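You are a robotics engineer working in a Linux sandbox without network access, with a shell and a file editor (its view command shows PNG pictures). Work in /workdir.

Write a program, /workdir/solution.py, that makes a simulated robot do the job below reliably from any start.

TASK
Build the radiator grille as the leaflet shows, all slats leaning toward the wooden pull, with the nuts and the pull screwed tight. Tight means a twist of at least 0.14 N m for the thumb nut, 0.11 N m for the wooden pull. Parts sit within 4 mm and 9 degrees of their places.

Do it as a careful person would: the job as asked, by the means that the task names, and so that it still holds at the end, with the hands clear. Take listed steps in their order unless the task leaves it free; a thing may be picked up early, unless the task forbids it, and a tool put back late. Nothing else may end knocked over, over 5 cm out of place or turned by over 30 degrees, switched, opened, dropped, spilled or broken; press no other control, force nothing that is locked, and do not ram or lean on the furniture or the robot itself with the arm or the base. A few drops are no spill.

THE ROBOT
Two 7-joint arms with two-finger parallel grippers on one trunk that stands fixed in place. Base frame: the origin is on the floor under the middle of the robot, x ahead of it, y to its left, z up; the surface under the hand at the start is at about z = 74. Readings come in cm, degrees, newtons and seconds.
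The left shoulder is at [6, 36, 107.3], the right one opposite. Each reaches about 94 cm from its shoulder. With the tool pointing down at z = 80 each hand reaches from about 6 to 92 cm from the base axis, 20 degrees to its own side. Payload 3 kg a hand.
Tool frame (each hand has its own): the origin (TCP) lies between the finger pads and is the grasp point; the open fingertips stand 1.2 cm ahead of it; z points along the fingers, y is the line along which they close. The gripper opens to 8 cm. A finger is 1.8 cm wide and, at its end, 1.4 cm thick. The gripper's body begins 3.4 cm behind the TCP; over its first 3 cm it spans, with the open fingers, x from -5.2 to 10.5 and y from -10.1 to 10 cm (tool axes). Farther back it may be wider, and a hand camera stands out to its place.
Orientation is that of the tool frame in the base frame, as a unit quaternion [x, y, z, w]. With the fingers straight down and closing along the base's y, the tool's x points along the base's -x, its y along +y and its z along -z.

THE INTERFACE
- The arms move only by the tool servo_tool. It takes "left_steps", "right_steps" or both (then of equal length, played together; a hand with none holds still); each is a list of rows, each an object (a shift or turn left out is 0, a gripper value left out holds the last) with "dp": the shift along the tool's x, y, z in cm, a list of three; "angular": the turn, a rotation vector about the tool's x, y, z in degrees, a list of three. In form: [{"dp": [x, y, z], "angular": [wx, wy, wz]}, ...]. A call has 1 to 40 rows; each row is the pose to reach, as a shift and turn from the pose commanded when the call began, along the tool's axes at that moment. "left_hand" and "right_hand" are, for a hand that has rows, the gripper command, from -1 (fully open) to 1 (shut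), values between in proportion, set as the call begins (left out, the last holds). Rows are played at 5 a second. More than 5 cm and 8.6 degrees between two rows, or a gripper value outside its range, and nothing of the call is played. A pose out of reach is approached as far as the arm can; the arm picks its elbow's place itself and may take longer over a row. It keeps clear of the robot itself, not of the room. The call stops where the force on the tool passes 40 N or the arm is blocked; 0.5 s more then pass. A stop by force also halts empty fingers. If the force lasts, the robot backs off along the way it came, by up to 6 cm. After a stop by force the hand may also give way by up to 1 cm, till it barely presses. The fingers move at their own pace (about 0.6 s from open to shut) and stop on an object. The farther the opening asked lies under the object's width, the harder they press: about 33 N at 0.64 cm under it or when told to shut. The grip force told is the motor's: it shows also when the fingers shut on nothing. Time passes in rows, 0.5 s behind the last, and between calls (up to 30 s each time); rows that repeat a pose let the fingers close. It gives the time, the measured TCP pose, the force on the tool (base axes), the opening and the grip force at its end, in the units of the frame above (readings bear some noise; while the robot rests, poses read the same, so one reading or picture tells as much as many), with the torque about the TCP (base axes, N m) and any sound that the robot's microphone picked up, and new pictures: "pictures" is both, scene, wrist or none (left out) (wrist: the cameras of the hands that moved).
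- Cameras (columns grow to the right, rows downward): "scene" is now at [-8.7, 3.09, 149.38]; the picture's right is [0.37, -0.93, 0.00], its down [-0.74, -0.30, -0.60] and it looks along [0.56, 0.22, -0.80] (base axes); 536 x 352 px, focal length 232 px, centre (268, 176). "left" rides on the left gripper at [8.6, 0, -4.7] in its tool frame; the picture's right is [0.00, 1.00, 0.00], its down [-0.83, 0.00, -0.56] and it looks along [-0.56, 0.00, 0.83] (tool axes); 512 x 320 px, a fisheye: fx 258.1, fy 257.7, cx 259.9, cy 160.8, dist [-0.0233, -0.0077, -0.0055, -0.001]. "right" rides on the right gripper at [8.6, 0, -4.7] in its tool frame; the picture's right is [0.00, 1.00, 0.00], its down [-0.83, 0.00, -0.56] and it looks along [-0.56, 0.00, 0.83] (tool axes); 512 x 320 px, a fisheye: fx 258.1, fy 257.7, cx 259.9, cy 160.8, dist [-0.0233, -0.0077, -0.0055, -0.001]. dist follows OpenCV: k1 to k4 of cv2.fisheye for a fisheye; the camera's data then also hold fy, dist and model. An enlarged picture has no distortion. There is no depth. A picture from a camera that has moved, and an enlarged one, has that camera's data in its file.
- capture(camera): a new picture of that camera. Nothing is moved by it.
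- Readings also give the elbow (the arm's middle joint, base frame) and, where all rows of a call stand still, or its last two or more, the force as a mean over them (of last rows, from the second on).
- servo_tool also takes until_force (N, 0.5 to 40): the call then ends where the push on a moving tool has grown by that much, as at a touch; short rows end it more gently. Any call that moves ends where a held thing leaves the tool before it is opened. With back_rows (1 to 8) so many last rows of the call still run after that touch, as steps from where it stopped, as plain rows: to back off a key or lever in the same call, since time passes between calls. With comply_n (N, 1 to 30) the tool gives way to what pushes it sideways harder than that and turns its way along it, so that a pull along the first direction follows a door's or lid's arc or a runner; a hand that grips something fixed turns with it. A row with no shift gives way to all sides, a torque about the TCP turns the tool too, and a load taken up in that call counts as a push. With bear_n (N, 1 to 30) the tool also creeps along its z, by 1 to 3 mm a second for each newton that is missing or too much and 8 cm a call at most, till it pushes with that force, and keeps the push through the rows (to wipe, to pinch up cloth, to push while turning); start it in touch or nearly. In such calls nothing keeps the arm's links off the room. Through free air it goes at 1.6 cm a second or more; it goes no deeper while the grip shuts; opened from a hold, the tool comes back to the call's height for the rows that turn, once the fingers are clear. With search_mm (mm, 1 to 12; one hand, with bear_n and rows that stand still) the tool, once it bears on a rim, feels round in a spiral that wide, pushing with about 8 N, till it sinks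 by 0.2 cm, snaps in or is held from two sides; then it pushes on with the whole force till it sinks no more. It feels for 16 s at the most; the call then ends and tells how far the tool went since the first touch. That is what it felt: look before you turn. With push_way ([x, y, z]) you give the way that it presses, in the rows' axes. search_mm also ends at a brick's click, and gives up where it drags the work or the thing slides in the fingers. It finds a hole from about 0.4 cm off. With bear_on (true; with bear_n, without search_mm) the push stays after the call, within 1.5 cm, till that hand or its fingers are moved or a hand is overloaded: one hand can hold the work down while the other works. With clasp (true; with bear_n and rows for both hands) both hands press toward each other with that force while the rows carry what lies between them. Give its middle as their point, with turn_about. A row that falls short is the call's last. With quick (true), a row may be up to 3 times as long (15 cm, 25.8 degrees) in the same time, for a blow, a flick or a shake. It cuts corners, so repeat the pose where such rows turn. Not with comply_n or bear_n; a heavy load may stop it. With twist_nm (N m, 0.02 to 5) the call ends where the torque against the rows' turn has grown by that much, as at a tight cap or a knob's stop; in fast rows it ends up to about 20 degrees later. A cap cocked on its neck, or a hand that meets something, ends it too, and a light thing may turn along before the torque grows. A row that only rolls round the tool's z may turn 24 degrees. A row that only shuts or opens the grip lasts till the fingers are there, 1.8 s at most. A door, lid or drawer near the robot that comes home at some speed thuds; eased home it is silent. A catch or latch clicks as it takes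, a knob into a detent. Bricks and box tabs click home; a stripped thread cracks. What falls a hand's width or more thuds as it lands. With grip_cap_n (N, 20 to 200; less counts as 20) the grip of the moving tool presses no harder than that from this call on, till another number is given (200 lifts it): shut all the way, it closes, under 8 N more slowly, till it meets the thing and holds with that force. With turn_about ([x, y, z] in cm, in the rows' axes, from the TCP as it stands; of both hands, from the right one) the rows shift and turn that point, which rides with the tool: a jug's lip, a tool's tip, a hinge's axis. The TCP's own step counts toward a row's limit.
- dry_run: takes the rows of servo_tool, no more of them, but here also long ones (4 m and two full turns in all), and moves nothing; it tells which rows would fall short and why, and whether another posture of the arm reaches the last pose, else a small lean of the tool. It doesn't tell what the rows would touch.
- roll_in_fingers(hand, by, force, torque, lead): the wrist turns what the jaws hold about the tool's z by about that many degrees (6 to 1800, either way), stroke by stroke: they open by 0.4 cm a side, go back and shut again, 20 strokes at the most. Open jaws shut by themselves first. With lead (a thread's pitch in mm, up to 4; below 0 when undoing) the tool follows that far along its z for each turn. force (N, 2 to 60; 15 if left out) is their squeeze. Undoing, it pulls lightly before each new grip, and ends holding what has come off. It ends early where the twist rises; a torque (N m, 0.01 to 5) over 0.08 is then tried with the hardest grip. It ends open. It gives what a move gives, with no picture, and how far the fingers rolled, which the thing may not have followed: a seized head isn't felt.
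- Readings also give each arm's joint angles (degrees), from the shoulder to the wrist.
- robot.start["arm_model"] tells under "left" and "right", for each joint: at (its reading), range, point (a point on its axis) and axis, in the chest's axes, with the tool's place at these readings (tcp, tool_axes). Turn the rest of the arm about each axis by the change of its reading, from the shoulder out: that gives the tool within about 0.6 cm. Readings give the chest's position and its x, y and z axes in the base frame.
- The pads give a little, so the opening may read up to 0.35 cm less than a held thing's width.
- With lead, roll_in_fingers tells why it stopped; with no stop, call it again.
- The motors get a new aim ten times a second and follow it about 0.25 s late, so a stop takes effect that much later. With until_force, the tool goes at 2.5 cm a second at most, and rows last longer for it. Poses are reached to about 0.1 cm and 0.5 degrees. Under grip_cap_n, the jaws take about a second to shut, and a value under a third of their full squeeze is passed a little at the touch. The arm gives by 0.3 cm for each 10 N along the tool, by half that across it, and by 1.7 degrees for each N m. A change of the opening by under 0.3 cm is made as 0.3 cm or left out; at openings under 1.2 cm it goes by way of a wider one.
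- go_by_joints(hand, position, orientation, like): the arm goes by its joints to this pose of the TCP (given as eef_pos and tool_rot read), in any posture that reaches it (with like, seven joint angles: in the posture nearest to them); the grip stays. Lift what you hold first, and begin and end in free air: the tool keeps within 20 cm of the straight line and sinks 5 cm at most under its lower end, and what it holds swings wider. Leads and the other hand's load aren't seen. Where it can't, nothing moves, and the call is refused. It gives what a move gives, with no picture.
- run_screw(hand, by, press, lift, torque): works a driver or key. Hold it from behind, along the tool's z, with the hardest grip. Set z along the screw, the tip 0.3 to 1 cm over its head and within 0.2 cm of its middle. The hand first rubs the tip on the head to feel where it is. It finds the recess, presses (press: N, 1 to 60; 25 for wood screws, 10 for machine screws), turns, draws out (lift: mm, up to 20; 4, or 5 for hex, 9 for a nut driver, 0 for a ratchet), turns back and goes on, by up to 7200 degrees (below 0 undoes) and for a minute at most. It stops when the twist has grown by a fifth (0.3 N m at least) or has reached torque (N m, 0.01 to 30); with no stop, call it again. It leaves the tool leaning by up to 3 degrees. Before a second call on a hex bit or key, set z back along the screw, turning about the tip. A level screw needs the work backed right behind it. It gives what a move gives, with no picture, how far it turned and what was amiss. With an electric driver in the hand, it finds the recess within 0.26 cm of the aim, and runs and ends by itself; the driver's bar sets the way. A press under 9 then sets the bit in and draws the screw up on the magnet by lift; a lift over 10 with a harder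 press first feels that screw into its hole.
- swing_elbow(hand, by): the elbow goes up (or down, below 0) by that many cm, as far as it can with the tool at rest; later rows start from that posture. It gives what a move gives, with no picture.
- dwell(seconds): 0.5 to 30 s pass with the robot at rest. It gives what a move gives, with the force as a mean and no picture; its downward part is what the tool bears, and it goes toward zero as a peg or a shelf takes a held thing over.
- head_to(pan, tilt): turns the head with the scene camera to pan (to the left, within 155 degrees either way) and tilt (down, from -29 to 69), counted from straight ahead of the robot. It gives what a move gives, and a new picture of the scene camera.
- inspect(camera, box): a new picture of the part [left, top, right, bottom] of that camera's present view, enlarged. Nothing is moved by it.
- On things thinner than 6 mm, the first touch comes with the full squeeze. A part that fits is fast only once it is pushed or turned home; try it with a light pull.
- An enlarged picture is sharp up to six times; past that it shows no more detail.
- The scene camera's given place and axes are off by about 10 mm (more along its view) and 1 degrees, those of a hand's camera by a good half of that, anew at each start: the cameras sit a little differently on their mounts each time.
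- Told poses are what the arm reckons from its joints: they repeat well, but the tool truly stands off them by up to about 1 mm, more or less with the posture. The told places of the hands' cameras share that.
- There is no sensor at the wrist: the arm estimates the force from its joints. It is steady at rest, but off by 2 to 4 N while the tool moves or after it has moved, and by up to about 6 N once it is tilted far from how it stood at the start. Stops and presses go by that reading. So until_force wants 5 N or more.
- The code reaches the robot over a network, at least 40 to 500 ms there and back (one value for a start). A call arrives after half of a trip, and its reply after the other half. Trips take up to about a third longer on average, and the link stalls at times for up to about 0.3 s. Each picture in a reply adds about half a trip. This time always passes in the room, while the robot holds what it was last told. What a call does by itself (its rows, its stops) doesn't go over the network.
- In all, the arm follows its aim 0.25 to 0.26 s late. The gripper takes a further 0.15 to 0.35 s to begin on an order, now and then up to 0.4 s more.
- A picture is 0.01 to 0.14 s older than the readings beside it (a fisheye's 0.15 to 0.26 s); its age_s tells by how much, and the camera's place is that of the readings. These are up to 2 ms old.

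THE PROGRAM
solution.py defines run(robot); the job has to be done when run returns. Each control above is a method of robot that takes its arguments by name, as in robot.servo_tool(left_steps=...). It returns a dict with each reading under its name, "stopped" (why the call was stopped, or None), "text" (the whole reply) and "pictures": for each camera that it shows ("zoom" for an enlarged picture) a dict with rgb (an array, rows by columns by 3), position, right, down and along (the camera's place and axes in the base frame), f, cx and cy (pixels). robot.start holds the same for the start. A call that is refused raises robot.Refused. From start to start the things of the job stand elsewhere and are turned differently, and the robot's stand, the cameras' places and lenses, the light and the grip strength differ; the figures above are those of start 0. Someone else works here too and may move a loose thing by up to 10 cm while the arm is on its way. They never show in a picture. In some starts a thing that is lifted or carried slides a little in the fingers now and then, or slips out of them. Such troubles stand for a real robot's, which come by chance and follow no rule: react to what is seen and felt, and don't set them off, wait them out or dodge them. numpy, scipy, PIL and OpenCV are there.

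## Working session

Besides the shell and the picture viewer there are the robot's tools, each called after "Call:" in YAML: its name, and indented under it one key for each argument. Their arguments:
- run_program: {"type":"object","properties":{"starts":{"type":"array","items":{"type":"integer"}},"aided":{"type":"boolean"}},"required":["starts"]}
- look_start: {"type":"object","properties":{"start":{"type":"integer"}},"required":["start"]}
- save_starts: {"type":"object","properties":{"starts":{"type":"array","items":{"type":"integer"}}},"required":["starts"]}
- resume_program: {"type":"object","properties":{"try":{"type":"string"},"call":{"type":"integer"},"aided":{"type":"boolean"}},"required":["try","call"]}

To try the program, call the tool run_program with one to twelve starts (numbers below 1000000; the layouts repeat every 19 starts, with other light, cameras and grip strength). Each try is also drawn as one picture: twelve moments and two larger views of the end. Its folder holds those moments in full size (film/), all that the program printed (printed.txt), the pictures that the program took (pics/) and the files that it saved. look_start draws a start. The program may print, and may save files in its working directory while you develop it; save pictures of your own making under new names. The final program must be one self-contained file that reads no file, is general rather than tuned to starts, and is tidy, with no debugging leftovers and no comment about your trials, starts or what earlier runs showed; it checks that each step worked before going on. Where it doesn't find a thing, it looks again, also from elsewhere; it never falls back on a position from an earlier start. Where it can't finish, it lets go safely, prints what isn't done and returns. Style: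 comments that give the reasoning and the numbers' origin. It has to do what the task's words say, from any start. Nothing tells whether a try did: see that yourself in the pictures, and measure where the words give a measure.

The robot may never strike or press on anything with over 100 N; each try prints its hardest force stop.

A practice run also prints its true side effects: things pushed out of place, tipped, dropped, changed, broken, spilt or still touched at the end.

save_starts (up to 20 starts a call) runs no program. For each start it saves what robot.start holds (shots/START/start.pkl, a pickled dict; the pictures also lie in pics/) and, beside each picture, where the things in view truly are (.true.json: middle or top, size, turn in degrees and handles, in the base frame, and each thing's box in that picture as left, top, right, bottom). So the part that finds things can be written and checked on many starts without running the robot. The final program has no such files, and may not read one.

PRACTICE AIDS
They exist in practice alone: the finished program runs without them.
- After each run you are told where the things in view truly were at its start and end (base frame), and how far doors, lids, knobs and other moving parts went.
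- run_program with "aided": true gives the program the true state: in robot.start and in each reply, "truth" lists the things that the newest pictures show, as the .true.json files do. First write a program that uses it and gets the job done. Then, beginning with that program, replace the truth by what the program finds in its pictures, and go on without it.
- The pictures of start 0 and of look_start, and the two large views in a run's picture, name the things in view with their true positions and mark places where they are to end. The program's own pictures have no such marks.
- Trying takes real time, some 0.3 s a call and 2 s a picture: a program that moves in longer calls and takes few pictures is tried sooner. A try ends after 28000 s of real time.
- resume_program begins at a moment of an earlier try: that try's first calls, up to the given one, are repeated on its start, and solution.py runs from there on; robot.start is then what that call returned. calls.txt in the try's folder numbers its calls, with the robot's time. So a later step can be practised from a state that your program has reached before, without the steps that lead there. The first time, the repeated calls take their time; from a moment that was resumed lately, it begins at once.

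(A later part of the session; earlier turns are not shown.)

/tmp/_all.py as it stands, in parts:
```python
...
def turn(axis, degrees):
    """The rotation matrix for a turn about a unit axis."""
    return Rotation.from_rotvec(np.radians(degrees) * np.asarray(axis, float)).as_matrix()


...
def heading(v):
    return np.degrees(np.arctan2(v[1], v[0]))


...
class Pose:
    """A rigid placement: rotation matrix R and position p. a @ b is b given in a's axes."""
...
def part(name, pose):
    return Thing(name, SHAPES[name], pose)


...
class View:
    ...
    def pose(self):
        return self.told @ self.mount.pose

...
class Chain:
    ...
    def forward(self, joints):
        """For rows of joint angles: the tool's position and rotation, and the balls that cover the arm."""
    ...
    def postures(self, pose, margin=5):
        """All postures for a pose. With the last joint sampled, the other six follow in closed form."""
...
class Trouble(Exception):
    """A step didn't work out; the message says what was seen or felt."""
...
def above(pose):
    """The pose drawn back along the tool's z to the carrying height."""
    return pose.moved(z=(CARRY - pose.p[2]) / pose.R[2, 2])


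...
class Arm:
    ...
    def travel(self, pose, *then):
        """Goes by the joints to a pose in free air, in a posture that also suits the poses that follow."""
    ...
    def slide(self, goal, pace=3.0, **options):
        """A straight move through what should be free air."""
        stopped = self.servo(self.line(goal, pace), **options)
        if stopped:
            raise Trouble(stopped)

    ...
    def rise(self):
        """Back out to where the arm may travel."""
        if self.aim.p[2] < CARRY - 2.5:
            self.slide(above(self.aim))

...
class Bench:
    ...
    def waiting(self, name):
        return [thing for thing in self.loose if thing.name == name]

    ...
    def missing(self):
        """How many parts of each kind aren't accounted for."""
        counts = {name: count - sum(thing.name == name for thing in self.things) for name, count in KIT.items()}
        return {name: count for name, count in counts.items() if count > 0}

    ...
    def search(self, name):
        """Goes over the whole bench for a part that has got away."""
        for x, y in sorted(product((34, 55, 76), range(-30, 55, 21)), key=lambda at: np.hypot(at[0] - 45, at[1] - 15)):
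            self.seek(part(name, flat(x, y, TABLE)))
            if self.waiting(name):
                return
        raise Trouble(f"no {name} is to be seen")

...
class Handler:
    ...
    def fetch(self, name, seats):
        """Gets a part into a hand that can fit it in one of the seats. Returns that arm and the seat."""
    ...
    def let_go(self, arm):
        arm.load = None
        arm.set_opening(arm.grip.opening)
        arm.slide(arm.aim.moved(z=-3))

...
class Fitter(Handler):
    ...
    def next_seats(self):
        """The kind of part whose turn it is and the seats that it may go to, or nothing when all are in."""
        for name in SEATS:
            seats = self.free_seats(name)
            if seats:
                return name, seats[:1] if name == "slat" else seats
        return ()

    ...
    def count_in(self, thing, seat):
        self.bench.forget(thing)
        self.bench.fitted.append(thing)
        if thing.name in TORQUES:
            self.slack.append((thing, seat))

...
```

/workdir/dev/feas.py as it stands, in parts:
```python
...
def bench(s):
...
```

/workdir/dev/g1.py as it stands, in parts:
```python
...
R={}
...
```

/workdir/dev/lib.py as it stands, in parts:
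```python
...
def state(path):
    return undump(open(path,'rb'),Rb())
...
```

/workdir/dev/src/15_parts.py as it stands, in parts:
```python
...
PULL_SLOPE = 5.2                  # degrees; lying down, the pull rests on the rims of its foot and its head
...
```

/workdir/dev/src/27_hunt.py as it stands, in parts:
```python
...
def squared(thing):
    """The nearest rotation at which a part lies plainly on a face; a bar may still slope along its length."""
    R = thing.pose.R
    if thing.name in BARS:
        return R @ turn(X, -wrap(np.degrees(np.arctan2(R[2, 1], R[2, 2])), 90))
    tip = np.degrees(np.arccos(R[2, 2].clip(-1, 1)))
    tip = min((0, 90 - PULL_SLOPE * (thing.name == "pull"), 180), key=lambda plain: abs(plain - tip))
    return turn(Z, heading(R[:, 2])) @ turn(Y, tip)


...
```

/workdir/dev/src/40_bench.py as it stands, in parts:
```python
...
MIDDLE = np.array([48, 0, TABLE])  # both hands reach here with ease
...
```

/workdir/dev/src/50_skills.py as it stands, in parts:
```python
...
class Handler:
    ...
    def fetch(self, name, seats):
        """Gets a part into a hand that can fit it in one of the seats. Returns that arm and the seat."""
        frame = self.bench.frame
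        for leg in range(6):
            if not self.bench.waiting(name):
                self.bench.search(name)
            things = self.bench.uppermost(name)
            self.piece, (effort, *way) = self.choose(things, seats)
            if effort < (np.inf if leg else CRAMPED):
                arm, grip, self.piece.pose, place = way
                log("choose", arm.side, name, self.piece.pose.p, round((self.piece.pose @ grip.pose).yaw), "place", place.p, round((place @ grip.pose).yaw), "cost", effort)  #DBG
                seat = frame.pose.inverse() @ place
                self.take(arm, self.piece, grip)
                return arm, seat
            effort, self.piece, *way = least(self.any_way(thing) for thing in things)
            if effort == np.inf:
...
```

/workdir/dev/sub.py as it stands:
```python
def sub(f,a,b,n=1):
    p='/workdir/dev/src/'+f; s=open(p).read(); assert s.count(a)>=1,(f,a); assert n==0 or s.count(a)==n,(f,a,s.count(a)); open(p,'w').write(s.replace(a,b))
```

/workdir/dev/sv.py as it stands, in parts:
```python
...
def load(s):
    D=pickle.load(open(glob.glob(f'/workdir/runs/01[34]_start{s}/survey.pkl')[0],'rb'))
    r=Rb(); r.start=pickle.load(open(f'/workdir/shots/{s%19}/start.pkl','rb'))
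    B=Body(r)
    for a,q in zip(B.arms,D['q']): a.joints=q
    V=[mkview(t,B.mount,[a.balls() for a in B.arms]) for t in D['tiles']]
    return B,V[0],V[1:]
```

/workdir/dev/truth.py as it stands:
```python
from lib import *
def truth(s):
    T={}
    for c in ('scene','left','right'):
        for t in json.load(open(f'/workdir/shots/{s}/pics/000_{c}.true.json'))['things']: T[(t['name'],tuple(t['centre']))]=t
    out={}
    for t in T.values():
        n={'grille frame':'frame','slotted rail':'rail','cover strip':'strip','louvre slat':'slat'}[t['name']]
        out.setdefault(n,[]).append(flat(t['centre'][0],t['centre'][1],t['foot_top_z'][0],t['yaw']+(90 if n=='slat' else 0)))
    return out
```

```bash
cd /workdir/dev; cat src/60_fitter.py src/90_debug.py
```

```text
# ----------------------------------------------------------------------------------------------
# Building the grille
# ----------------------------------------------------------------------------------------------

TORQUES = {"nut": 0.2, "pull": 0.17}  # N m: what the task asks for, and 0.06 for the error of the reading
ONTO_THREAD = 0.42                    # a nut or the pull slips this far onto its stud before the thread takes
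STROKE = 170                          # degrees that the hand turns before it takes a new grip
TRIES = 10                            # mishaps in a row before giving up
PRESS = 15.0                          # N that take a bar down over studs that rub
# How far a bar is lowered over its studs before it is looked at. A rail, 3 cm thick, jams if it tips by 4 degrees.
JUST_ON = {"rail": 0.8, "strip": 1.3}
# Where the end of a bar that missed its stud is tried next, along and across: by most of a hole's play at a time.
NUDGES = [(0, 0), (0, 0.15), (0, -0.15), (0.15, 0), (-0.15, 0), (0, 0.3), (0, -0.3)]


def stud_tip(name, seat):
    """How far a part's stud stands out of its seat."""
    return (PULL_STUD_TOP if name == "pull" else STUD_TOP) - seat.p[2]


class Fitter(Handler):
    def __init__(self, robot):
        super().__init__(robot)
        self.slack = []  # (thing, seat) for what sits on its stud but isn't tight yet

    def free_seats(self, name):
        frame = self.bench.frame
        taken = [frame.pose.local(thing.pose.p)[:2] for thing in self.bench.fitted if thing.name == name]
        return [seat for seat in SEATS[name] if all(np.linalg.norm(seat.p[:2] - spot) > 1 for spot in taken)]

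    def next_seats(self):
        """The kind of part whose turn it is and the seats that it may go to, or nothing when all are in."""
        for name in SEATS:
            seats = self.free_seats(name)
            if seats:
                return name, seats[:1] if name == "slat" else seats
        return ()

    def build(self):
        self.find_the_work()
        mishaps = 0
        while self.slack or self.next_seats():
            try:
                if mishaps:
                    self.recover()
                if self.slack:
                    self.tighten()
                elif self.next_seats():
                    self.fit_part(*self.next_seats())
                mishaps = 0
                if sum(t.name in ("slat",) for t in self.bench.fitted) in (0, 5, 11): dump(self, "s%d.pkl" % self.body.calls)  #DBG
            except Trouble as trouble:
                mishaps += 1
                log("TROUBLE", self.body.clock, trouble); dump(self, "t%d.pkl" % self.body.calls); [arm.look() for arm in self.body.arms if arm.aim.p[2] < 110]  #DBG
                if mishaps == TRIES:
                    raise
                print(f"Looking again, as {trouble}.")

    def find_the_work(self):
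        for pan, tilt in (14, 50), (0, 45), (30, 50):
            try:
                return self.bench.get_bearings(pan, tilt)
            except Trouble as trouble:
                print(f"Looking from elsewhere, as {trouble}.")
        raise Trouble("the work can't be made out")

    def free_hands(self):
        """Opens an empty hand and draws it back; sets down what a hand still holds."""
        for arm in sorted(self.body.arms, key=lambda arm: arm.load is not None):
            if arm.load is not None and arm.opening > 0.25:
                self.set_down(arm)
            elif arm.aim.apart(arm.home)[0] > 1:
                arm.load = None
                if arm.opening > 0.25:
                    arm.set_opening(min(arm.opening + 0.8, 8))
                arm.slide(arm.aim.moved(z=-3))
            arm.park()

    def recover(self):
        """Frees the hands and looks where things are. The part may have got into its place after all."""
        bench, thing = self.bench, self.piece
        self.free_hands()
        if self.slack:
            bench.fitted.remove(self.slack.pop()[0])
        views, found = bench.survey(thing), thing.pose
        name, seats = self.next_seats()
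        for seat, same in product(seats, SYMMETRY[name]) if thing in bench.waiting(name) else ():
            place, lying = bench.frame.pose @ seat, found @ same
            height = place.local(lying.p)[2].clip(0, stud_tip(name, seat) - 0.2) if name in TORQUES else 0.0
            if np.less(place.moved(z=height).apart(lying), (0.8, 20)).all():
                if self.sits(views, thing, seat.shifted(height * Z)):
                    log("counted in", name, height)  #DBG
                    thing.pose = place  # how many turns it has left isn't known, so none is made without feeling
                    return self.count_in(thing, seat)
                thing.pose = found

    def count_in(self, thing, seat):
        self.bench.forget(thing)
        self.bench.fitted.append(thing)
        if thing.name in TORQUES:
            self.slack.append((thing, seat))

    def fit_part(self, name, seats):
        arm, seat = self.fetch(name, seats)
        thing, frame = arm.load, self.bench.frame
        arm.travel(above(frame.pose @ seat @ arm.grip.pose), frame.pose @ seat @ arm.grip.pose)
        self.look_at_load(arm, grille=True)
        put = self.into_slots if name == "slat" else self.onto_thread if name in TORQUES else self.over_studs
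        height = put(arm, seat)
        self.let_go(arm)
        self.confirm(arm, thing, seat.shifted(height * Z))
        self.count_in(thing, seat)

    def into_slots(self, arm, seat):
        """Slides a slat in along its lean, as far as the fingers have room; the last bit it slides by itself."""
        bench, slat = self.bench, arm.load
        for attempt in range(3):
            goal = bench.frame.pose @ seat @ arm.hold.inverse()
            early = next((back for back in np.arange(0.1, 1.0, 0.1)
                          if bench.clearance(goal.moved(z=-back), arm.grip.opening, [slat]) > 0.3), 1.0)
            arm.slide(goal.moved(z=-3.4))
            short = arm.feel(goal.moved(z=-early), TOUCH, 0.3)
            log("  early", early, "short", short)  #DBG
            if short < 0.25:
                return 0.0
            arm.slide(goal.moved(z=-6))
            self.look_at_load(arm, grille=True)
        raise Trouble(f"the slat stays {short:.1f} cm short of its place")

    def over_studs(self, arm, seat):
        """Lowers a rail or a strip over its two studs."""
        frame, bar, tip = self.bench.frame, arm.load, stud_tip(arm.load.name, seat)
        missed = np.ones(2, bool)
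        for along, across in NUDGES:
            front, back = across * missed
            nudge = flat(along, (front + back) / 2, 0, heading((2 * STUD_X, front - back)))
            goal = frame.pose @ seat @ nudge @ arm.hold.inverse()
            arm.slide(goal.shifted((tip + 0.6) * Z))
            arm.feel(goal.shifted((tip - JUST_ON[bar.name]) * Z), TOUCH, 0.2)
            # An end that misses its stud tips the bar in the fingers with too little force to be felt, and
            # farther down the other end would jam. So there is a look when it is just on.
            self.look_at_load(arm)
            ends = bar.pose.at([(STUD_X, 0, 0), (-STUD_X, 0, 0)])[:, 2] - TABLE - STUD_TOP
            log("  ends", ends, arm.force)  #DBG
            missed = ends > -0.5 * JUST_ON[bar.name]
            if not missed.any():
                break
            arm.slide(arm.aim.shifted(3 * Z), 1.0)
            self.look_at_load(arm, grille=True)
        else:
            raise Trouble(f"the {bar.name} doesn't go onto its studs")
        for _ in range(4):
            arm.feel(goal.shifted(-0.3 * Z), PRESS, 0.3)
            log("  short", arm.pose.p[2] - goal.p[2], arm.force)  #DBG
            if arm.pose.p[2] - goal.p[2] < 0.3:
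                break
            # It rubs. Shrinking circles leave the frame with its studs in the middle of the holes.
            self.spiral(arm, np.linspace(0.25, 0.05, 16))
        return 0.0

    def onto_thread(self, arm, seat):
        """Sets a nut or the pull on its stud. Returns how far above its seat it is then."""
        name = arm.load.name
        tip = stud_tip(name, seat)
        goal = self.bench.frame.pose @ seat.shifted((tip - ONTO_THREAD) * Z) @ arm.hold.inverse()
        arm.slide(goal.shifted(Z))
        for reach in 0.2, 0.3, 0.4, 0.5:
            arm.feel(goal.shifted(-0.4 * Z), TOUCH, 0.15)
            short = arm.pose.p[2] - goal.p[2]
            log("  short", short, arm.force)  #DBG
            # Heights are known to about a millimetre, so in doubt it feels round for the hole once.
            if short < (0.08 if reach == 0.2 else ONTO_THREAD / 2):
                return tip - ONTO_THREAD
            self.spiral(arm, np.r_[np.linspace(0.08, reach, 16), np.linspace(reach, 0.05, 8)], press=0.15)
        raise Trouble(f"the {name} doesn't go onto its stud")

    @staticmethod
    def spiral(arm, radii, press=0.0):
        """Circles about the tool's axis, 8 rows a round. The arm gives 0.15 cm for a press of 5 N."""
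        middle, angles = arm.aim, np.arange(len(radii)) * np.pi / 4
        arm.servo([*(middle.moved(r * np.cos(a), r * np.sin(a), press) for r, a in zip(radii, angles)), middle])

    def confirm(self, arm, thing, seat):
        """Looks whether a part that has been let go is in its seat."""
        arm.slide(above(arm.aim).moved(x=2))
        thing.pose = self.bench.frame.pose @ seat
        views = [arm.look(corners_of([thing], 7) if thing.name in TORQUES else None)]
        # The height of a long bar's ends shows only from the side, and that view also settles any doubt.
        if thing.name in JUST_ON or not self.sits(views, thing, seat):
            arm.travel(arm.viewpoint(thing.pose.p, 22, wrap(thing.pose.yaw + 90, 180), 0))
            if not self.sits([*views, arm.look()], thing, seat):
                raise Trouble(f"the {thing.name} doesn't sit in its place")

    def sits(self, views, thing, seat):
        """Whether the views show a part within the 4 mm and, by a margin, the 9 degrees that are allowed."""
        bench = self.bench
        thing.pose = bench.frame.pose @ seat
        fit(views, [bench.grille(thing)], bench.things, reaches=ROUGH)
        place = bench.frame.pose @ seat
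        share, = fit(views, [Group([thing], FREE / 10)], bench.others(thing))
        if share < 0.85 and len(views) > 1:  # it may have stuck on its way in, at one end or both
            stuck = [place.moved(z=up).turned(Y, tilt * up) for up in (0.5, 1.0, 2.0) for tilt in (0, -3, 3)]
            share = best_fit(views, thing, [thing.pose, *stuck], FREE / 5, bench.others(thing))
        off = np.linalg.norm(thing.spine - place.at(thing.shape.spine), axis=1).max()
        log("  confirm", len(views), share, bench.frame.pose.local(thing.pose.p) - seat.p, place.apart(thing.pose)[1], "off", off)  #DBG
        if share < (MATCH if len(views) > 1 else 0.85) or off > 0.38 or place.apart(thing.pose)[1] > 6:
            return False
        thing.pose = place
        return True

    def plan_strokes(self, arm, goal, opening):
        """The tool's pose in the middle of the widest stroke that there is room for, and that stroke's angle."""
        joints, cost = arm.plan([above(goal), goal])
        if cost == np.inf:
            raise Trouble(f"the {arm.side} hand can't reach {goal.p.round()}")
        # The servo shares a roll among the joints, which swings the elbow by about 0.08 cm a degree.
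        elbow_room = self.body.room.gaps(arm.balls(joints).centres[Chain.ELBOW], Chain.RADII[Chain.ELBOW]).min()
        widest = np.clip(2 * (elbow_room - 2) / 0.08, 60, STROKE) // 10
        # Turns that leave the last joint 40 degrees short of its ends, the middle of its range first.
        turns = arm.chain.roll_sense * (arm.chain.limits[6].mean() - joints[6]) + np.arange(-120, 121, 10)
        low_things = self.bench.others(*self.body.room.leaflets)
        free = np.array([self.bench.clearance(goal.turned(Z, angle), opening, low_things) > 0.3 for angle in turns])
        for steps in range(int(widest), 2, -1):
            for first in sorted(range(len(turns) - steps), key=lambda k: abs(2 * k + steps - len(turns))):
                middle = goal.turned(Z, turns[first] + 5 * steps)
                if free[first:first + steps + 1].all() and arm.plan([above(middle), middle])[1] < np.inf:
                    return middle, 10.0 * steps
        raise Trouble("there is no room to turn the hand")

    def tighten(self):
        """Spins a nut or the pull down in long strokes, and has the robot feel its way through the last turn."""
        (thing, seat), = self.slack
        frame, (grip,) = self.bench.frame, GRIPS[thing.name]
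        ways = [(*self.easiest(arm, thing, frame.pose @ seat, grip), arm) for arm in self.body.arms]
        *_, place, arm = least((effort - 3 * (arm.pose.p[2] < 110), place, arm) for effort, place, arm in ways)  # one may be there
        # The pads are long enough for the whole way down, so every stroke starts at the same height.
        goal = (place @ grip.pose).shifted(0.1 * Z)
        middle, stroke = self.plan_strokes(arm, goal, grip.opening + 0.5)
        arm.other.park()
        arm.travel(above(middle), middle)
        arm.set_opening(grip.opening)
        arm.slide(middle.moved(z=-3))
        if arm.feel(middle, TOUCH) > 0.3:
            raise Trouble(f"the fingers met something on the way down to the {thing.name}")
        start, pitch = middle.turned(Z, -stroke / 2), THREAD_MM / 10
        turns = (frame.pose.local(thing.pose.p)[2] - seat.p[2]) / pitch
        log("  turns", turns, "stroke", stroke, self.body.clock)  #DBG
        for _ in range(int((min(turns, 6) - 1) * 360 / stroke)):
            arm.roll_to(start)
            arm.set_opening(0)
            if arm.opening < grip.width / 2:
                raise Trouble(f"the fingers shut to {arm.opening} cm: the {thing.name} isn't on its stud")
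            arm.roll(stroke, pitch * stroke / 360)
            thing.pose = thing.pose.moved(z=-pitch * stroke / 360)
            arm.set_opening(grip.opening)
        for _ in range(int(8 * 360 / stroke)):
            arm.roll_to(start)
            arm.slide(start)
            reply = self.body.call("roll_in_fingers", hand=arm.side, by=stroke, force=15,
                                   torque=TORQUES[thing.name], lead=THREAD_MM)
            arm.aim = arm.pose
            self.body.trace("   rolled", arm.pose.p, arm.joints, reply["stopped"])  #DBG
            if "rose to the torque" in reply["text"]:
                break
            if reply["stopped"]:
                raise Trouble(reply["stopped"])
        else:
            raise Trouble(f"the {thing.name} doesn't get tight")
        arm.grip = grip
        self.let_go(arm)
        self.confirm(arm, thing, seat)
        self.slack.clear()

    def undone(self):
        counts = {name: len(self.free_seats(name)) for name in SEATS}
        return [*(f"tightening the {thing.name}" for thing, _ in self.slack),
                *(f"fitting {count} x {name}" for name, count in counts.items() if count)]


def run(robot):
    fitter = Fitter(robot)
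    try:
        fitter.build()
    except Trouble as trouble:
        print(f"Giving up, as {trouble}. Not done: {', '.join(fitter.undone())}.")
    else:
        print("The grille is built; the nuts and the pull are tight.")
    with suppress(Trouble):
        fitter.free_hands()
    print("clock", fitter.body.clock, "calls", fitter.body.calls)  #DBG
def dump(B, name):  #DBG
    import io  #DBG
    class P(pickle.Pickler):  #DBG
        def persistent_id(self, o):  #DBG
            if o is B.body.robot: return ('robot',)  #DBG
            if isinstance(o, Shape):  #DBG
                for k, v in SHAPES.items():  #DBG
                    if v is o: return ('shape', k)  #DBG
            if isinstance(o, type) and globals().get(o.__name__) is o: return ('class', o.__name__)  #DBG
            if isinstance(o, np.ndarray) and o.ndim == 3 and o.size > 100000: return ('image', o.shape)  #DBG
    with open(name, 'wb') as f: P(f, 2).dump(B)  #DBG
def undump(f, robot):  #DBG
    class U(pickle.Unpickler):  #DBG
        def persistent_load(self, k):  #DBG
            return robot if k[0] == 'robot' else SHAPES[k[1]] if k[0] == 'shape' else globals()[k[1]] if k[0] == 'class' else np.zeros(k[1], np.float32)  #DBG
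    return U(f).load()  #DBG
def resume(robot, path):  #DBG
    F = undump(open(path, 'rb'), robot)  #DBG
    F.body.call('dwell', seconds=0.5)  #DBG
    return F  #DBG
```

```bash
cd /workdir/dev; python3 - <<'E'
from sub import sub
sub('27_hunt.py', '''    tip = min((0, 90 - PULL_SLOPE * (thing.name == "pull"), 180), key=lambda plain: abs(plain - tip))
    return turn(Z, heading(R[:, 2])) @ turn(Y, tip)
''', '''    plain = min((0, 90 - PULL_SLOPE * (thing.name == "pull"), 180), key=lambda plain: abs(plain - tip))
    return turn(turn(Z, heading(R[:, 2])) @ Y, plain - tip) @ R
''')
sub('50_skills.py', '''            if not self.bench.waiting(name):
                self.bench.search(name)
''', '''            if not self.bench.waiting(name):
                self.piece = part(name, Pose(MIDDLE))
                self.bench.search(name)
''')
E
cat feas.py; cat g1.py; cat collect.py; cat drops.py; cat h1.py; cat build.py; cat r
```

```text
import sys,time; sys.path.insert(0,'/workdir/dev')
from sv import *
import lib
os.chdir('/tmp')
def bench(s):
    Bd,W,V=load(s); T=truth(s%19)
    p,R,Bd.mount.bench_tint=pickle.load(open(f'/workdir/out/sm{s}.pkl','rb')); Bd.mount.pose=Pose(p,R)
    F=Fitter(Bd.robot); F.body=F.bench.body=Bd; B=F.bench
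    Bd.whole['scene']=W
    B.frame=part('frame',T['frame'][0]); B.map_room(V)
    old=dict(LOOKOUTS); LOOKOUTS.update(left=[],right=[])
    for a in Bd.arms: a.aim=a.home
    B.take_stock(V); LOOKOUTS.update(old)
    return F,T,V
if __name__=='__main__':
  for s in map(int,sys.argv[1:]):
    t=time.time(); F,T,V=bench(s); B=F.bench
    bad=[(th.name,th.pose.p[:2].round(),round(th.sureness,2)) for th in B.loose if th.name in T and min(np.linalg.norm(th.pose.p-p.p) for p in T[th.name])>0.7]
    line='%d yaw %d miss %s bad %s '%(s,B.frame.pose.yaw,B.missing(),bad)
    dump(F,f'/workdir/out/bench{s}.pkl')
    for name in SEATS:
        line+=' | '+name
        while F.free_seats(name) and B.waiting(name):
            seats=F.free_seats(name)[:1 if name=='slat' else 9]
            th,(e,*way)=F.choose(B.waiting(name),seats)
            if e<(CRAMPED if name in SHIFTING_GRIPS else np.inf):
                line+=' %s%.0f'%(way[0].side[0],e); place=way[3]
            else:
                ch=[(F.easiest(a,th,th.pose,g)[0],a.side[0],k,i) for a in F.body.arms for k,G in (('G',GRIPS),('T',TURNING_GRIPS),('S',SHIFTING_GRIPS)) for i,g in enumerate(G.get(name,()))]
                line+=' RELAY'+''.join('(%.0f%s%s%d)'%least([c for c in ch if c[2]==k]) for k in sorted({c[2] for c in ch}))
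                place=B.frame.pose@min(seats,key=lambda q:-(B.frame.pose@q).p[1])
                line+='put'+str([round(min(F.easiest(a,th,place,GRIPS[name][0])[0],999)) for a in F.body.arms])
            th.pose=place; B.loose.remove(th); B.fitted.append(th)
    sw=min(B.clearance(B.frame.pose@q@y@GRIPS[n][0].pose.shifted(0.1*Z),GRIPS[n][0].opening,B.others(*B.body.room.leaflets)) for n in('nut',) for q in SEATS[n] for y in SYMMETRY[n])
    print(line,'sweep %.1f'%sw,'%.0fs'%(time.time()-t),flush=True)
from drops import *
import sys
R={}
for i in (0,1): R.update(pickle.load(open(f'/workdir/out/h1old_{i}.pkl','rb')))
def setup(s,k):
    F=state(f'/workdir/runs/027_start{s}/d{k}.pkl'); B=F.bench; F.spoilt=[]
    nm,res,known=R[s,k]; t=part(nm,Pose(*res[0][:2]))
    K=[part(n,Pose(p,r)) for n,p,r in known]; nf=len(B.fitted)
    B.frame=K[0]; B.fitted=K[1:1+nf]; B.loose=[u for u in K[1+nf:] if u.name in KIT]+[t]; B.holders=[u for u in K if u.name in('rack','stand')]
    for a in F.body.arms: a.load=None
    ob=t.skin[:,2].min()-TABLE
    if abs(ob)<0.3: t.pose=t.pose.shifted(-ob*Z)
    return F,t,res[0][2]
if __name__=='__main__':
  for s,k in sorted(R):
    F,t,sure=setup(s,k); B=F.bench
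    if sure<0.2: continue
    t0=time.time(); e,_,*w=F.any_way(t)
    kind='none' if e==np.inf else 'FIT' if w[1] in GRIPS[t.name] else 'TURN' if w[1].then else 'pinch' if w[1].width else 'DRAG'
    top=t in B.uppermost(t.name) and len(B.uppermost(t.name))==1
    print(s,k,t.name,t.middle.round(),t.pose.R[2].round(1),'top' if top else '',kind,'%.0f'%e,*(['toll %.1f w %.1f'%(w[1].toll,w[1].width),w[0].side[0],(w[2]@w[1].pose).R[:,2].round(1)] if w else []),'%.0fs'%(time.time()-t0),flush=True)
def run(robot):
    import zlib
    rng = np.random.default_rng(zlib.crc32(robot.start["pictures"]["scene"]["rgb"].tobytes()))
    F = Fitter(robot); F.find_the_work(); B = F.bench; body = F.body
    count = [0]
    def drop(name, where=None):
        seats = F.free_seats(name)
        thing, (effort, *way) = F.choose(B.waiting(name), seats[:1] if name == "slat" else seats)
        if effort < np.inf:
            arm, grip, thing.pose, place = way
            if name == "slat":
                thing = B.waiting(name)[rng.integers(len(B.waiting(name)))]
                e, thing.pose = F.easiest(arm, thing, thing.pose, grip)
                if e == np.inf: return
            F.take(arm, thing, grip)
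        else:
            arm = F.take_somehow(thing); place = B.frame.pose @ seats[0]
        share = rng.uniform(0, 1) ** 2 if where is None else where
        way = (place.p - arm.aim.p) * (1, 1, 0)
        spot = arm.aim.shifted(way * share)
        if share > 0.3: spot = spot.turned(Z, rng.uniform(-30, 30))
        if arm.plan([spot])[1] < np.inf and share > 0.03: arm.travel(spot)
        speed = unit(way) * rng.uniform(0, 1.2)
        arm.load = None
        arm.servo([arm.aim.shifted(speed * k) for k in range(1, 6)], arm.grip.opening)
        site = np.r_[(arm.aim @ arm.hold).p[:2] - 2 * speed[:2], TABLE + 2]
        B.loose.remove(thing)
        body.call("dwell", seconds=2)
        views = []
        outward = heading(site - arm.chain.points[0])
        for swing, pitch in (0, 32), (-55, 5), (55, 5), (0, -10):
            with suppress(Trouble):
                arm.travel(arm.viewpoint(site, 26, outward + swing, pitch))
                views.append(arm.look([site + (x, y, 0) for x in (-19, 19) for y in (-19, 19)]))
        count[0] += 1
        dump(F, "d%d.pkl" % count[0])
        pickle.dump(dict(name=name, site=site, side=arm.side, was=(thing.pose.p, thing.pose.R), share=share,
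                         views=[(v.rgb.astype(np.uint8), v.told.p, v.told.R, v.focal, v.centre) for v in views]), open("v%d.pkl" % count[0], "wb"))
        log("DROPPED", count[0], name, site, share)
    plan = []
    kind = rng.integers(3)
    if kind == 0:
        plan = [("drop", "slat", 0), ("drop", "rail", None), ("drop", "nut", None), ("drop", "pull", None), ("drop", "strip", 0), ("drop", "rail", 0), ("drop", "slat", None), ("drop", "nut", 0), ("drop", "strip", None)]
    elif kind == 1:
        plan = [("fit", "rail"), ("fit", "rail"), ("drop", "slat", 0), ("drop", "nut", 0), ("drop", "pull", 0), ("drop", "slat", 0.9), ("drop", "nut", 0.8), ("drop", "strip", None), ("drop", "slat", None)]
    else:
        plan = [("fit", "rail"), ("fit", "rail"), *[("fit", "slat")] * 5, ("drop", "slat", None), ("drop", "nut", 0.85), ("drop", "slat", 1.0), ("drop", "pull", None), ("drop", "strip", 0.9), ("drop", "nut", None)]
    for what, name, *where in plan:
        try:
            if what == "fit":
                F.fit_part(name, F.free_seats(name)[:1 if name == "slat" else 9])
            elif B.waiting(name):
                drop(name, *where)
        except Trouble as trouble:
            log("TROUBLE", body.clock, trouble); print(what, name, trouble)
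            with suppress(Trouble): F.free_hands()
    F.free_hands()
    B.overview()
from sv import *
def alld():
    out=[]
    for f in sorted(glob.glob('/workdir/runs/027_start*/v*.pkl')):
        out.append((int(f.split('start')[1][:2]),int(os.path.basename(f)[1:-4])))
    return out
def drop(s,k):
    D=pickle.load(open(f'/workdir/runs/027_start{s}/v{k}.pkl','rb')); F=state(f'/workdir/runs/027_start{s}/d{k}.pkl')
    arm=getattr(F.body,D['side'])
    V=[]
    for t in D['views']:
        v=mkview(t,arm.mount)
        v.blockers=[Thing('hand',hand_shape(arm.opening),v.told@arm.told_camera.inverse())]
        V.append(v)
    return D,F,V
def label(im,t):
    im=im.copy(); cv2.putText(im,t,(3,14),0,0.5,(255,255,0),2); return im
import time
def crop(im,v,site,r=15,n=310,sc=1):
    px=(v.project(site+np.array([[0,0,0.]]))[0]+.5)*sc-.5; h=r*v.pixels_per_cm(site)*sc
    M=np.array([[n/2/h,0,n/2-px[0]*n/2/h],[0,n/2/h,n/2-px[1]*n/2/h]])
    return cv2.warpAffine(im,M,(n,n),flags=cv2.INTER_AREA)
def refit(B,V,site):
    fit(V,[B.grille()],B.things,reaches=ROUGH)
    for t in B.holders+B.loose:
        if np.linalg.norm(t.pose.at(t.shape.spine)-site,axis=1).min()<24:
            p=t.pose
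            t.share=best_fit(V,t,[p.shifted(d) for d in (0*X,.5*X,-.5*X,.5*Y,-.5*Y)],ON_TABLE/3,B.others(t))
            if t.share<0.4: t.pose=p
def hres():
    r={}
    for i in (0,1): r.update(pickle.load(open(f'/workdir/out/h1_{i}.pkl','rb')))
    return r
def clueim(c):
    im=(255*np.clip(c.plan.colours/255,0,1)**0.7).astype(np.uint8); im[c.fresh]=(255,0,255); im[~c.open]=0; return im
from drops import *
import sys
res={}
starts=sorted({s for s,k in alld()})[int(sys.argv[1])::2]
for s in starts:
    extra=[]
    for s_,k in alld():
        if s_!=s: continue
        D,F,V=drop(s,k); B=F.bench; B.loose+=extra
        t0=time.time(); refit(B,V,D['site']); 
        lost=part(D['name'],Pose(D['site']+10*Z))
        t=fallen(lost,[Clues(v,B.things,D['site'],24) for v in V],B.things)
        K=B.things+[t]
        u=fallen(lost,[Clues(v,K,D['site'],24) for v in V],K)
        print(s,k,D['name'],t.middle.round(1),'up',t.pose.R[2].round(2),t.dbg.round(2),'sure %.2f'%t.sureness,u.middle.round(1),u.dbg.round(2),'2nd %.2f'%u.sureness,'%.0fs'%(time.time()-t0),flush=True)
        res[s,k]=(D['name'],[(u.pose.p,u.pose.R,u.sureness) for u in (t,u)],[(u.name,u.pose.p,u.pose.R) for u in B.things])
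        if t.sureness>0.2: extra.append(t)
pickle.dump(res,open(f'/workdir/out/h1_{sys.argv[1]}.pkl','wb'))
import sys,glob,re
# build.py [extra.py] : src + optional test main;  --final strips the debug lines
final='--final' in sys.argv; extra=[a for a in sys.argv[1:] if not a.startswith('--')]
src=''.join(open(f).read() for f in sorted(glob.glob('/workdir/dev/src/*.py')))
for f in extra: src+='\n\n'+open(f).read()
if final: src=''.join(l for l in src.splitlines(True) if not l.rstrip().endswith('#DBG'))
open('/workdir/solution.py','w').write(src.rstrip()+'\n')
compile(src,'solution.py','exec')
#!/bin/bash
# run a snippet from stdin with lib loaded
cd /workdir/dev; { echo "from truth import *"; cat; } > /workdir/dev/_snip.py; python3 _snip.py "$@"
```

```bash
cd /workdir/dev; cat > dry.py <<'E'
"""Kinematic dry run: real planning, no robot, no pictures."""
from sv import *
import time, lib
os.chdir('/tmp')
def fake(F, verbose=False):
    B=F.bench; F.spoilt=[]; F.piece=None; F.slack=[]; F.body.clock=0; F.body.calls=0
    F.body.trace=lambda *a: None
    def place(arm,pose,like):
        J=arm.chain.postures(pose,0)
        if not len(J): raise Trouble('dry: unreachable')
        arm.joints=J[np.linalg.norm(J-like,axis=1).argmin()]; arm.aim=arm.pose=pose
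        if arm.load is not None: arm.load.pose=pose@arm.hold
    for arm in F.body.arms:
        def go(joints,pose=None,halvings=2,arm=arm):
            if pose is None:
                (p,),(R,),_=arm.chain.forward(joints[None]); pose=Pose(p,R)
            place(arm,pose,joints)
        def servo(poses,opening=None,arm=arm,**o):
            for p in poses[::4]+poses[-1:]: place(arm,p,arm.joints)
            if opening is not None: arm.opening=max(opening,arm.load and arm.grip.width-0.2 or 0)
        arm.go=go; arm.servo=servo; arm.look=lambda *a: None; arm.load=None; arm.opening=8
        J=arm.chain.postures(arm.home); place(arm,arm.home,J[np.abs(J[:,[0,2,4,6]]).sum(1).argmin()])
    F.sight=lambda *a: None; F.look_at_load=lambda *a,**k: None; F.holds=lambda *a: True
    B.seek=lambda t: None
    return F
def bench(s):
    return fake(state(f'/workdir/out/bench{s}.pkl'))
notes=[]
def mylog(*a): notes.append(' '.join(str(round(float(x),1)) if isinstance(x,(float,np.floating)) else str(np.round(x,1)) if isinstance(x,np.ndarray) else str(x) for x in a))
Fitter.fetch.__globals__['log']=mylog
def dry_part(F):
    name,seats=F.next_seats(); arm,seat=F.fetch(name,seats); th=arm.load; goal=F.bench.frame.pose@seat@arm.grip.pose
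    arm.travel(above(goal),goal); arm.slide(goal); F.let_go(arm); th.pose=F.bench.frame.pose@seat; F.count_in(th,seat); F.slack.clear(); arm.rise()
    return arm
if __name__=='__main__':
  for s in map(int,sys.argv[1:]):
    F=bench(s); t=time.time(); line='%d miss %s:'%(s,F.bench.missing())
    while F.next_seats():
        name=F.next_seats()[0]; notes.clear()
        if not F.bench.waiting(name):
            q=F.next_seats()[1][0]; F.bench.fitted.append(part(name,F.bench.frame.pose@q)); line+=' -'; continue
        try: arm=dry_part(F)
        except Trouble as e: print(s,'TROUBLE',name,e,*notes,sep='\n   '); break
        line+=' '+name[:2]+arm.side[0].upper()+notes[-1].split('cost')[1].split()[0]
        if len(notes)>2 or (name!='pull' and len(notes)>1): print(s,*notes,sep='\n   ')
    print(line,'%.0fs'%(time.time()-t),flush=True)
E
cat sv.py | head -40; grep -n "def state" -A12 lib.py; ls /workdir/out/bench*.pkl | wc -l; timeout 500 python3 dry.py 19 27
```

```text
from truth import *
class Rb: pass
def mkview(t,m,bl=()):
    rgb,p,R,f,c=t
    return View(dict(rgb=rgb,position=p,right=R[:,0],down=R[:,1],along=R[:,2],f=f[0],cx=c[0],cy=c[1]),m,bl)
def load(s):
    D=pickle.load(open(glob.glob(f'/workdir/runs/01[34]_start{s}/survey.pkl')[0],'rb'))
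    r=Rb(); r.start=pickle.load(open(f'/workdir/shots/{s%19}/start.pkl','rb'))
    B=Body(r)
    for a,q in zip(B.arms,D['q']): a.joints=q
    V=[mkview(t,B.mount,[a.balls() for a in B.arms]) for t in D['tiles']]
    return B,V[0],V[1:]
40:def state(path):
41-    return undump(open(path,'rb'),Rb())
42-def runpics(run):
43-    return sorted(glob.glob(f'/workdir/runs/{run}/pics/*.png'))
44-def plot(B,f='/workdir/out/a.png',s=8):
45-    im=np.full((80*s,125*s,3),255,np.uint8)
46-    def dots(p,c,r):
47-        for x,y in p[:,:2]: cv2.circle(im,(int((80-y)*s),int((95-x)*s)),r,c,-1)
48-    dots(B.clutter,(0,0,255),2)
49-    for t in B.things: dots(t.pose.at(t.shape.points) if len(t.shape.points) else corners_of([t]),(0,0,0),0)
50-    cv2.imwrite(f,im)
51-def sceneviews(run,F,k=1):
52-    """k-th overview of a run"""
19Traceback (most recent call last):
  File "/workdir/dev/dry.py", line 36, in <module>
    for s in map(int,sys.argv[1:]):
                     ^^^
NameError: name 'sys' is not defined. Did you forget to import 'sys'?
```

```bash
cd /workdir/dev; sed -i 's/^import time, lib/import time, lib, sys/' dry.py; timeout 550 python3 dry.py 19 27
```

```text
19
   somehow right nut [85.3  3.2 74.6] up [-0. -0.  1.] tool z [ 0.5  0.7 -0.6] width 2.2 then False toll 18.7 cost 26.3
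   set down nut [46.1 -6.  74. ] -135.2 tool z [ 0.2 -0.8 -0.6] cost 8.9 4
   choose left nut [46.  -6.  73.9] -135 place [48.3 42.5 79.2] -97 cost 4.7
19
   somehow left pull [69.5 11.2 75.3] up [-1.  -0.   0.1] tool z [ 0. -0. -1.] width 4.7 then False toll 10.7 cost 10.9
   set down pull [50.  -7.2 75.1] 150.0 tool z [ 0. -0. -1.] cost 0.5 3
   somehow left pull [48.  -6.  75.3] up [-1.  -0.   0.1] tool z [ 0.  0. -1.] width 2.2 then True toll 0.0 cost 0.1
   hand over [54.  0. 90.] cost 0.9
19 miss {}: raR3.2 raL6.3 slL2.6 slL5.0 slL5.0 slL4.9 slL4.9 slL4.4 slL4.9 slL6.8 slL4.9 slL5.0 slL4.9 stL5.2 stL5.8 nuL1.3 nuL1.4 nuL1.4 nuL4.7 puR0.9 37s
27 miss {'slat': 2}: raR3.1 raR3.9 slL2.5 slL4.8 slL4.4 slL5.0 slL5.0 slL5.9 slL7.5 slL11.8 slL11.6 - - stL5.3 stL5.7 nuL1.3 nuR1.3 nuL1.3 nuL1.9 puR0.9 14s
```

```bash
cd /workdir/dev; python3 build.py; cp -r src src_bak6; tail -22 /workdir/out/h1_0.txt; ps aux | grep h1.py | head -2
```

```text
41 2 nut [ 44.8 -29.6  74.6] up [0.07 0.05 1.  ] [0.56 0.85 0.71 0.85] sure 0.56 [ 58.9 -45.8  74.7] [0.29 0.52 0.29 0.36] 2nd 0.09 13s
41 3 pull [ 77.7 -21.1  75.3] up [-1.    0.    0.09] [0.42 0.87 0.61 0.86] sure 0.50 [61.6 -4.3 75.3] [0.21 0.56 0.23 0.57] 2nd 0.10 22s
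41 4 slat [55.  28.3 75.8] up [ 0.  1. -0.] [0.7  0.85 0.7  1.  ] sure 0.60 [53.6 48.8 74.8] [0.32 0.81 0.35 0.72] 2nd 0.24 12s
41 5 nut [66.2 -1.1 74.6] up [0.05 0.   1.  ] [0.41 0.86 0.71 0.57] sure 0.46 [ 42.3 -11.3  74.9] [0.23 0.61 0.39 0.7 ] 2nd 0.20 13s
41 6 strip [55.  -8.9 74.4] up [0. 0. 1.] [0.72 0.89 0.78 0.9 ] sure 0.66 [46.  10.1 74.6] [0.34 0.83 0.7  0.51] 2nd 0.41 10s
41 7 slat [48.6 41.1 75.8] up [-0.01  1.    0.  ] [0.57 0.9  0.56 1.  ] sure 0.51 [46.3 14.6 73.8] [0.37 0.96 0.71 0.28] 2nd 0.36 14s
44 1 slat [69.2 49.5 75.6] up [0. 1. 0.] [0.57 0.95 0.7  1.  ] sure 0.66 [64.5 64.2 74.3] [0.38 0.71 0.48 0.99] 2nd 0.34 12s
44 2 nut [ 54.  -21.1  74.7] up [0.04 0.12 0.99] [0.57 0.87 0.66 0.69] sure 0.48 [ 63.6 -40.8  75.5] [0.32 0.57 0.34 0.84] 2nd 0.18 14s
44 3 pull [ 58.7 -18.3  75.3] up [-1.    0.    0.09] [0.38 0.86 0.52 0.86] sure 0.41 [ 53.5 -40.7  74.8] [0.32 0.61 0.35 0.89] 2nd 0.20 26s
44 4 slat [63.5 31.4 76.6] up [0. 0. 1.] [0.75 0.95 0.76 0.89] sure 0.68 [82.  50.7 74.7] [0.36 0.85 0.5  0.73] 2nd 0.37 13s
44 5 nut [57.9 -5.4 74.6] up [-0.07  0.04  1.  ] [0.67 0.85 0.72 0.64] sure 0.49 [68.5 -1.4 74.6] [0.27 1.   0.33 0.65] 2nd 0.27 15s
44 6 strip [49.8 10.6 77.8] up [-0.25  0.   -0.97] [0.61 0.97 0.73 0.82] sure 0.64 [53.2 14.6 75.9] [0.41 0.67 0.4  0.73] 2nd 0.23 15s
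44 7 slat [62.2 31.4 75.4] up [-0.02  1.    0.  ] [0.66 0.81 0.68 0.99] sure 0.55 [67.8 29.8 75.7] [0.62 0.83 0.61 0.99] 2nd 0.50 15s
49 1 slat [45.4 39.2 75.7] up [-0.  1.  0.] [0.49 0.9  0.64 1.  ] sure 0.58 [56.4 43.7 75.2] [0.35 0.73 0.46 0.84] 2nd 0.31 15s
49 2 nut [ 41.2 -29.5  74.7] up [-0.01  0.1   0.99] [0.71 0.87 0.74 0.92] sure 0.62 [ 57.8 -46.1  76.4] [0.41 0.72 0.37 0.26] 2nd 0.14 14s
49 3 pull [ 60.3 -29.9  75.3] up [-1.   -0.    0.09] [0.37 0.86 0.57 0.87] sure 0.45 [ 43.  -45.1  75.7] [0.31 0.57 0.31 0.85] 2nd 0.16 25s
49 4 slat [53.4 25.6 76.5] up [ 0.16  0.   -0.99] [0.66 0.95 0.72 0.88] sure 0.64 [82.8 32.4 75.9] [0.31 0.69 0.36 0.94] 2nd 0.24 12s
49 5 nut [57.6 17.1 75. ] up [-0.44 -0.1   0.89] [0.53 0.84 0.6  0.9 ] sure 0.48 [24.7 26.7 74.4] [0.31 0.75 0.41 0.35] 2nd 0.18 16s
49 6 slat [54.2 25.5 75.6] up [0.15 0.99 0.  ] [0.58 0.88 0.67 0.99] sure 0.59 [52.4 36.9 75.7] [0.64 0.87 0.68 1.  ] 2nd 0.59 14s
51 1 slat [75.1 50.4 75.7] up [-0.  1.  0.] [0.6  0.87 0.56 0.99] sure 0.48 [91.1 26.8 74.8] [0.37 0.68 0.42 1.  ] 2nd 0.28 14s
51 2 rail [55.3 21.3 78. ] up [-0.13 -0.27  0.95] [0.61 0.92 0.68 0.98] sure 0.62 [52.7 16.9 75.8] [0.3  0.7  0.4  0.52] 2nd 0.20 19s
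51 3 nut [74.7 -1.6 74.7] up [ 0.08 -0.07  0.99] [0.56 0.88 0.74 0.67] sure 0.53 [52.7  7.3 75.9] [0.3  0.71 0.4  0.87] 2nd 0.26 15s
agent     9219  0.0  0.0   4320  2660 ?        S    01:05   0:00 grep h1.py
```

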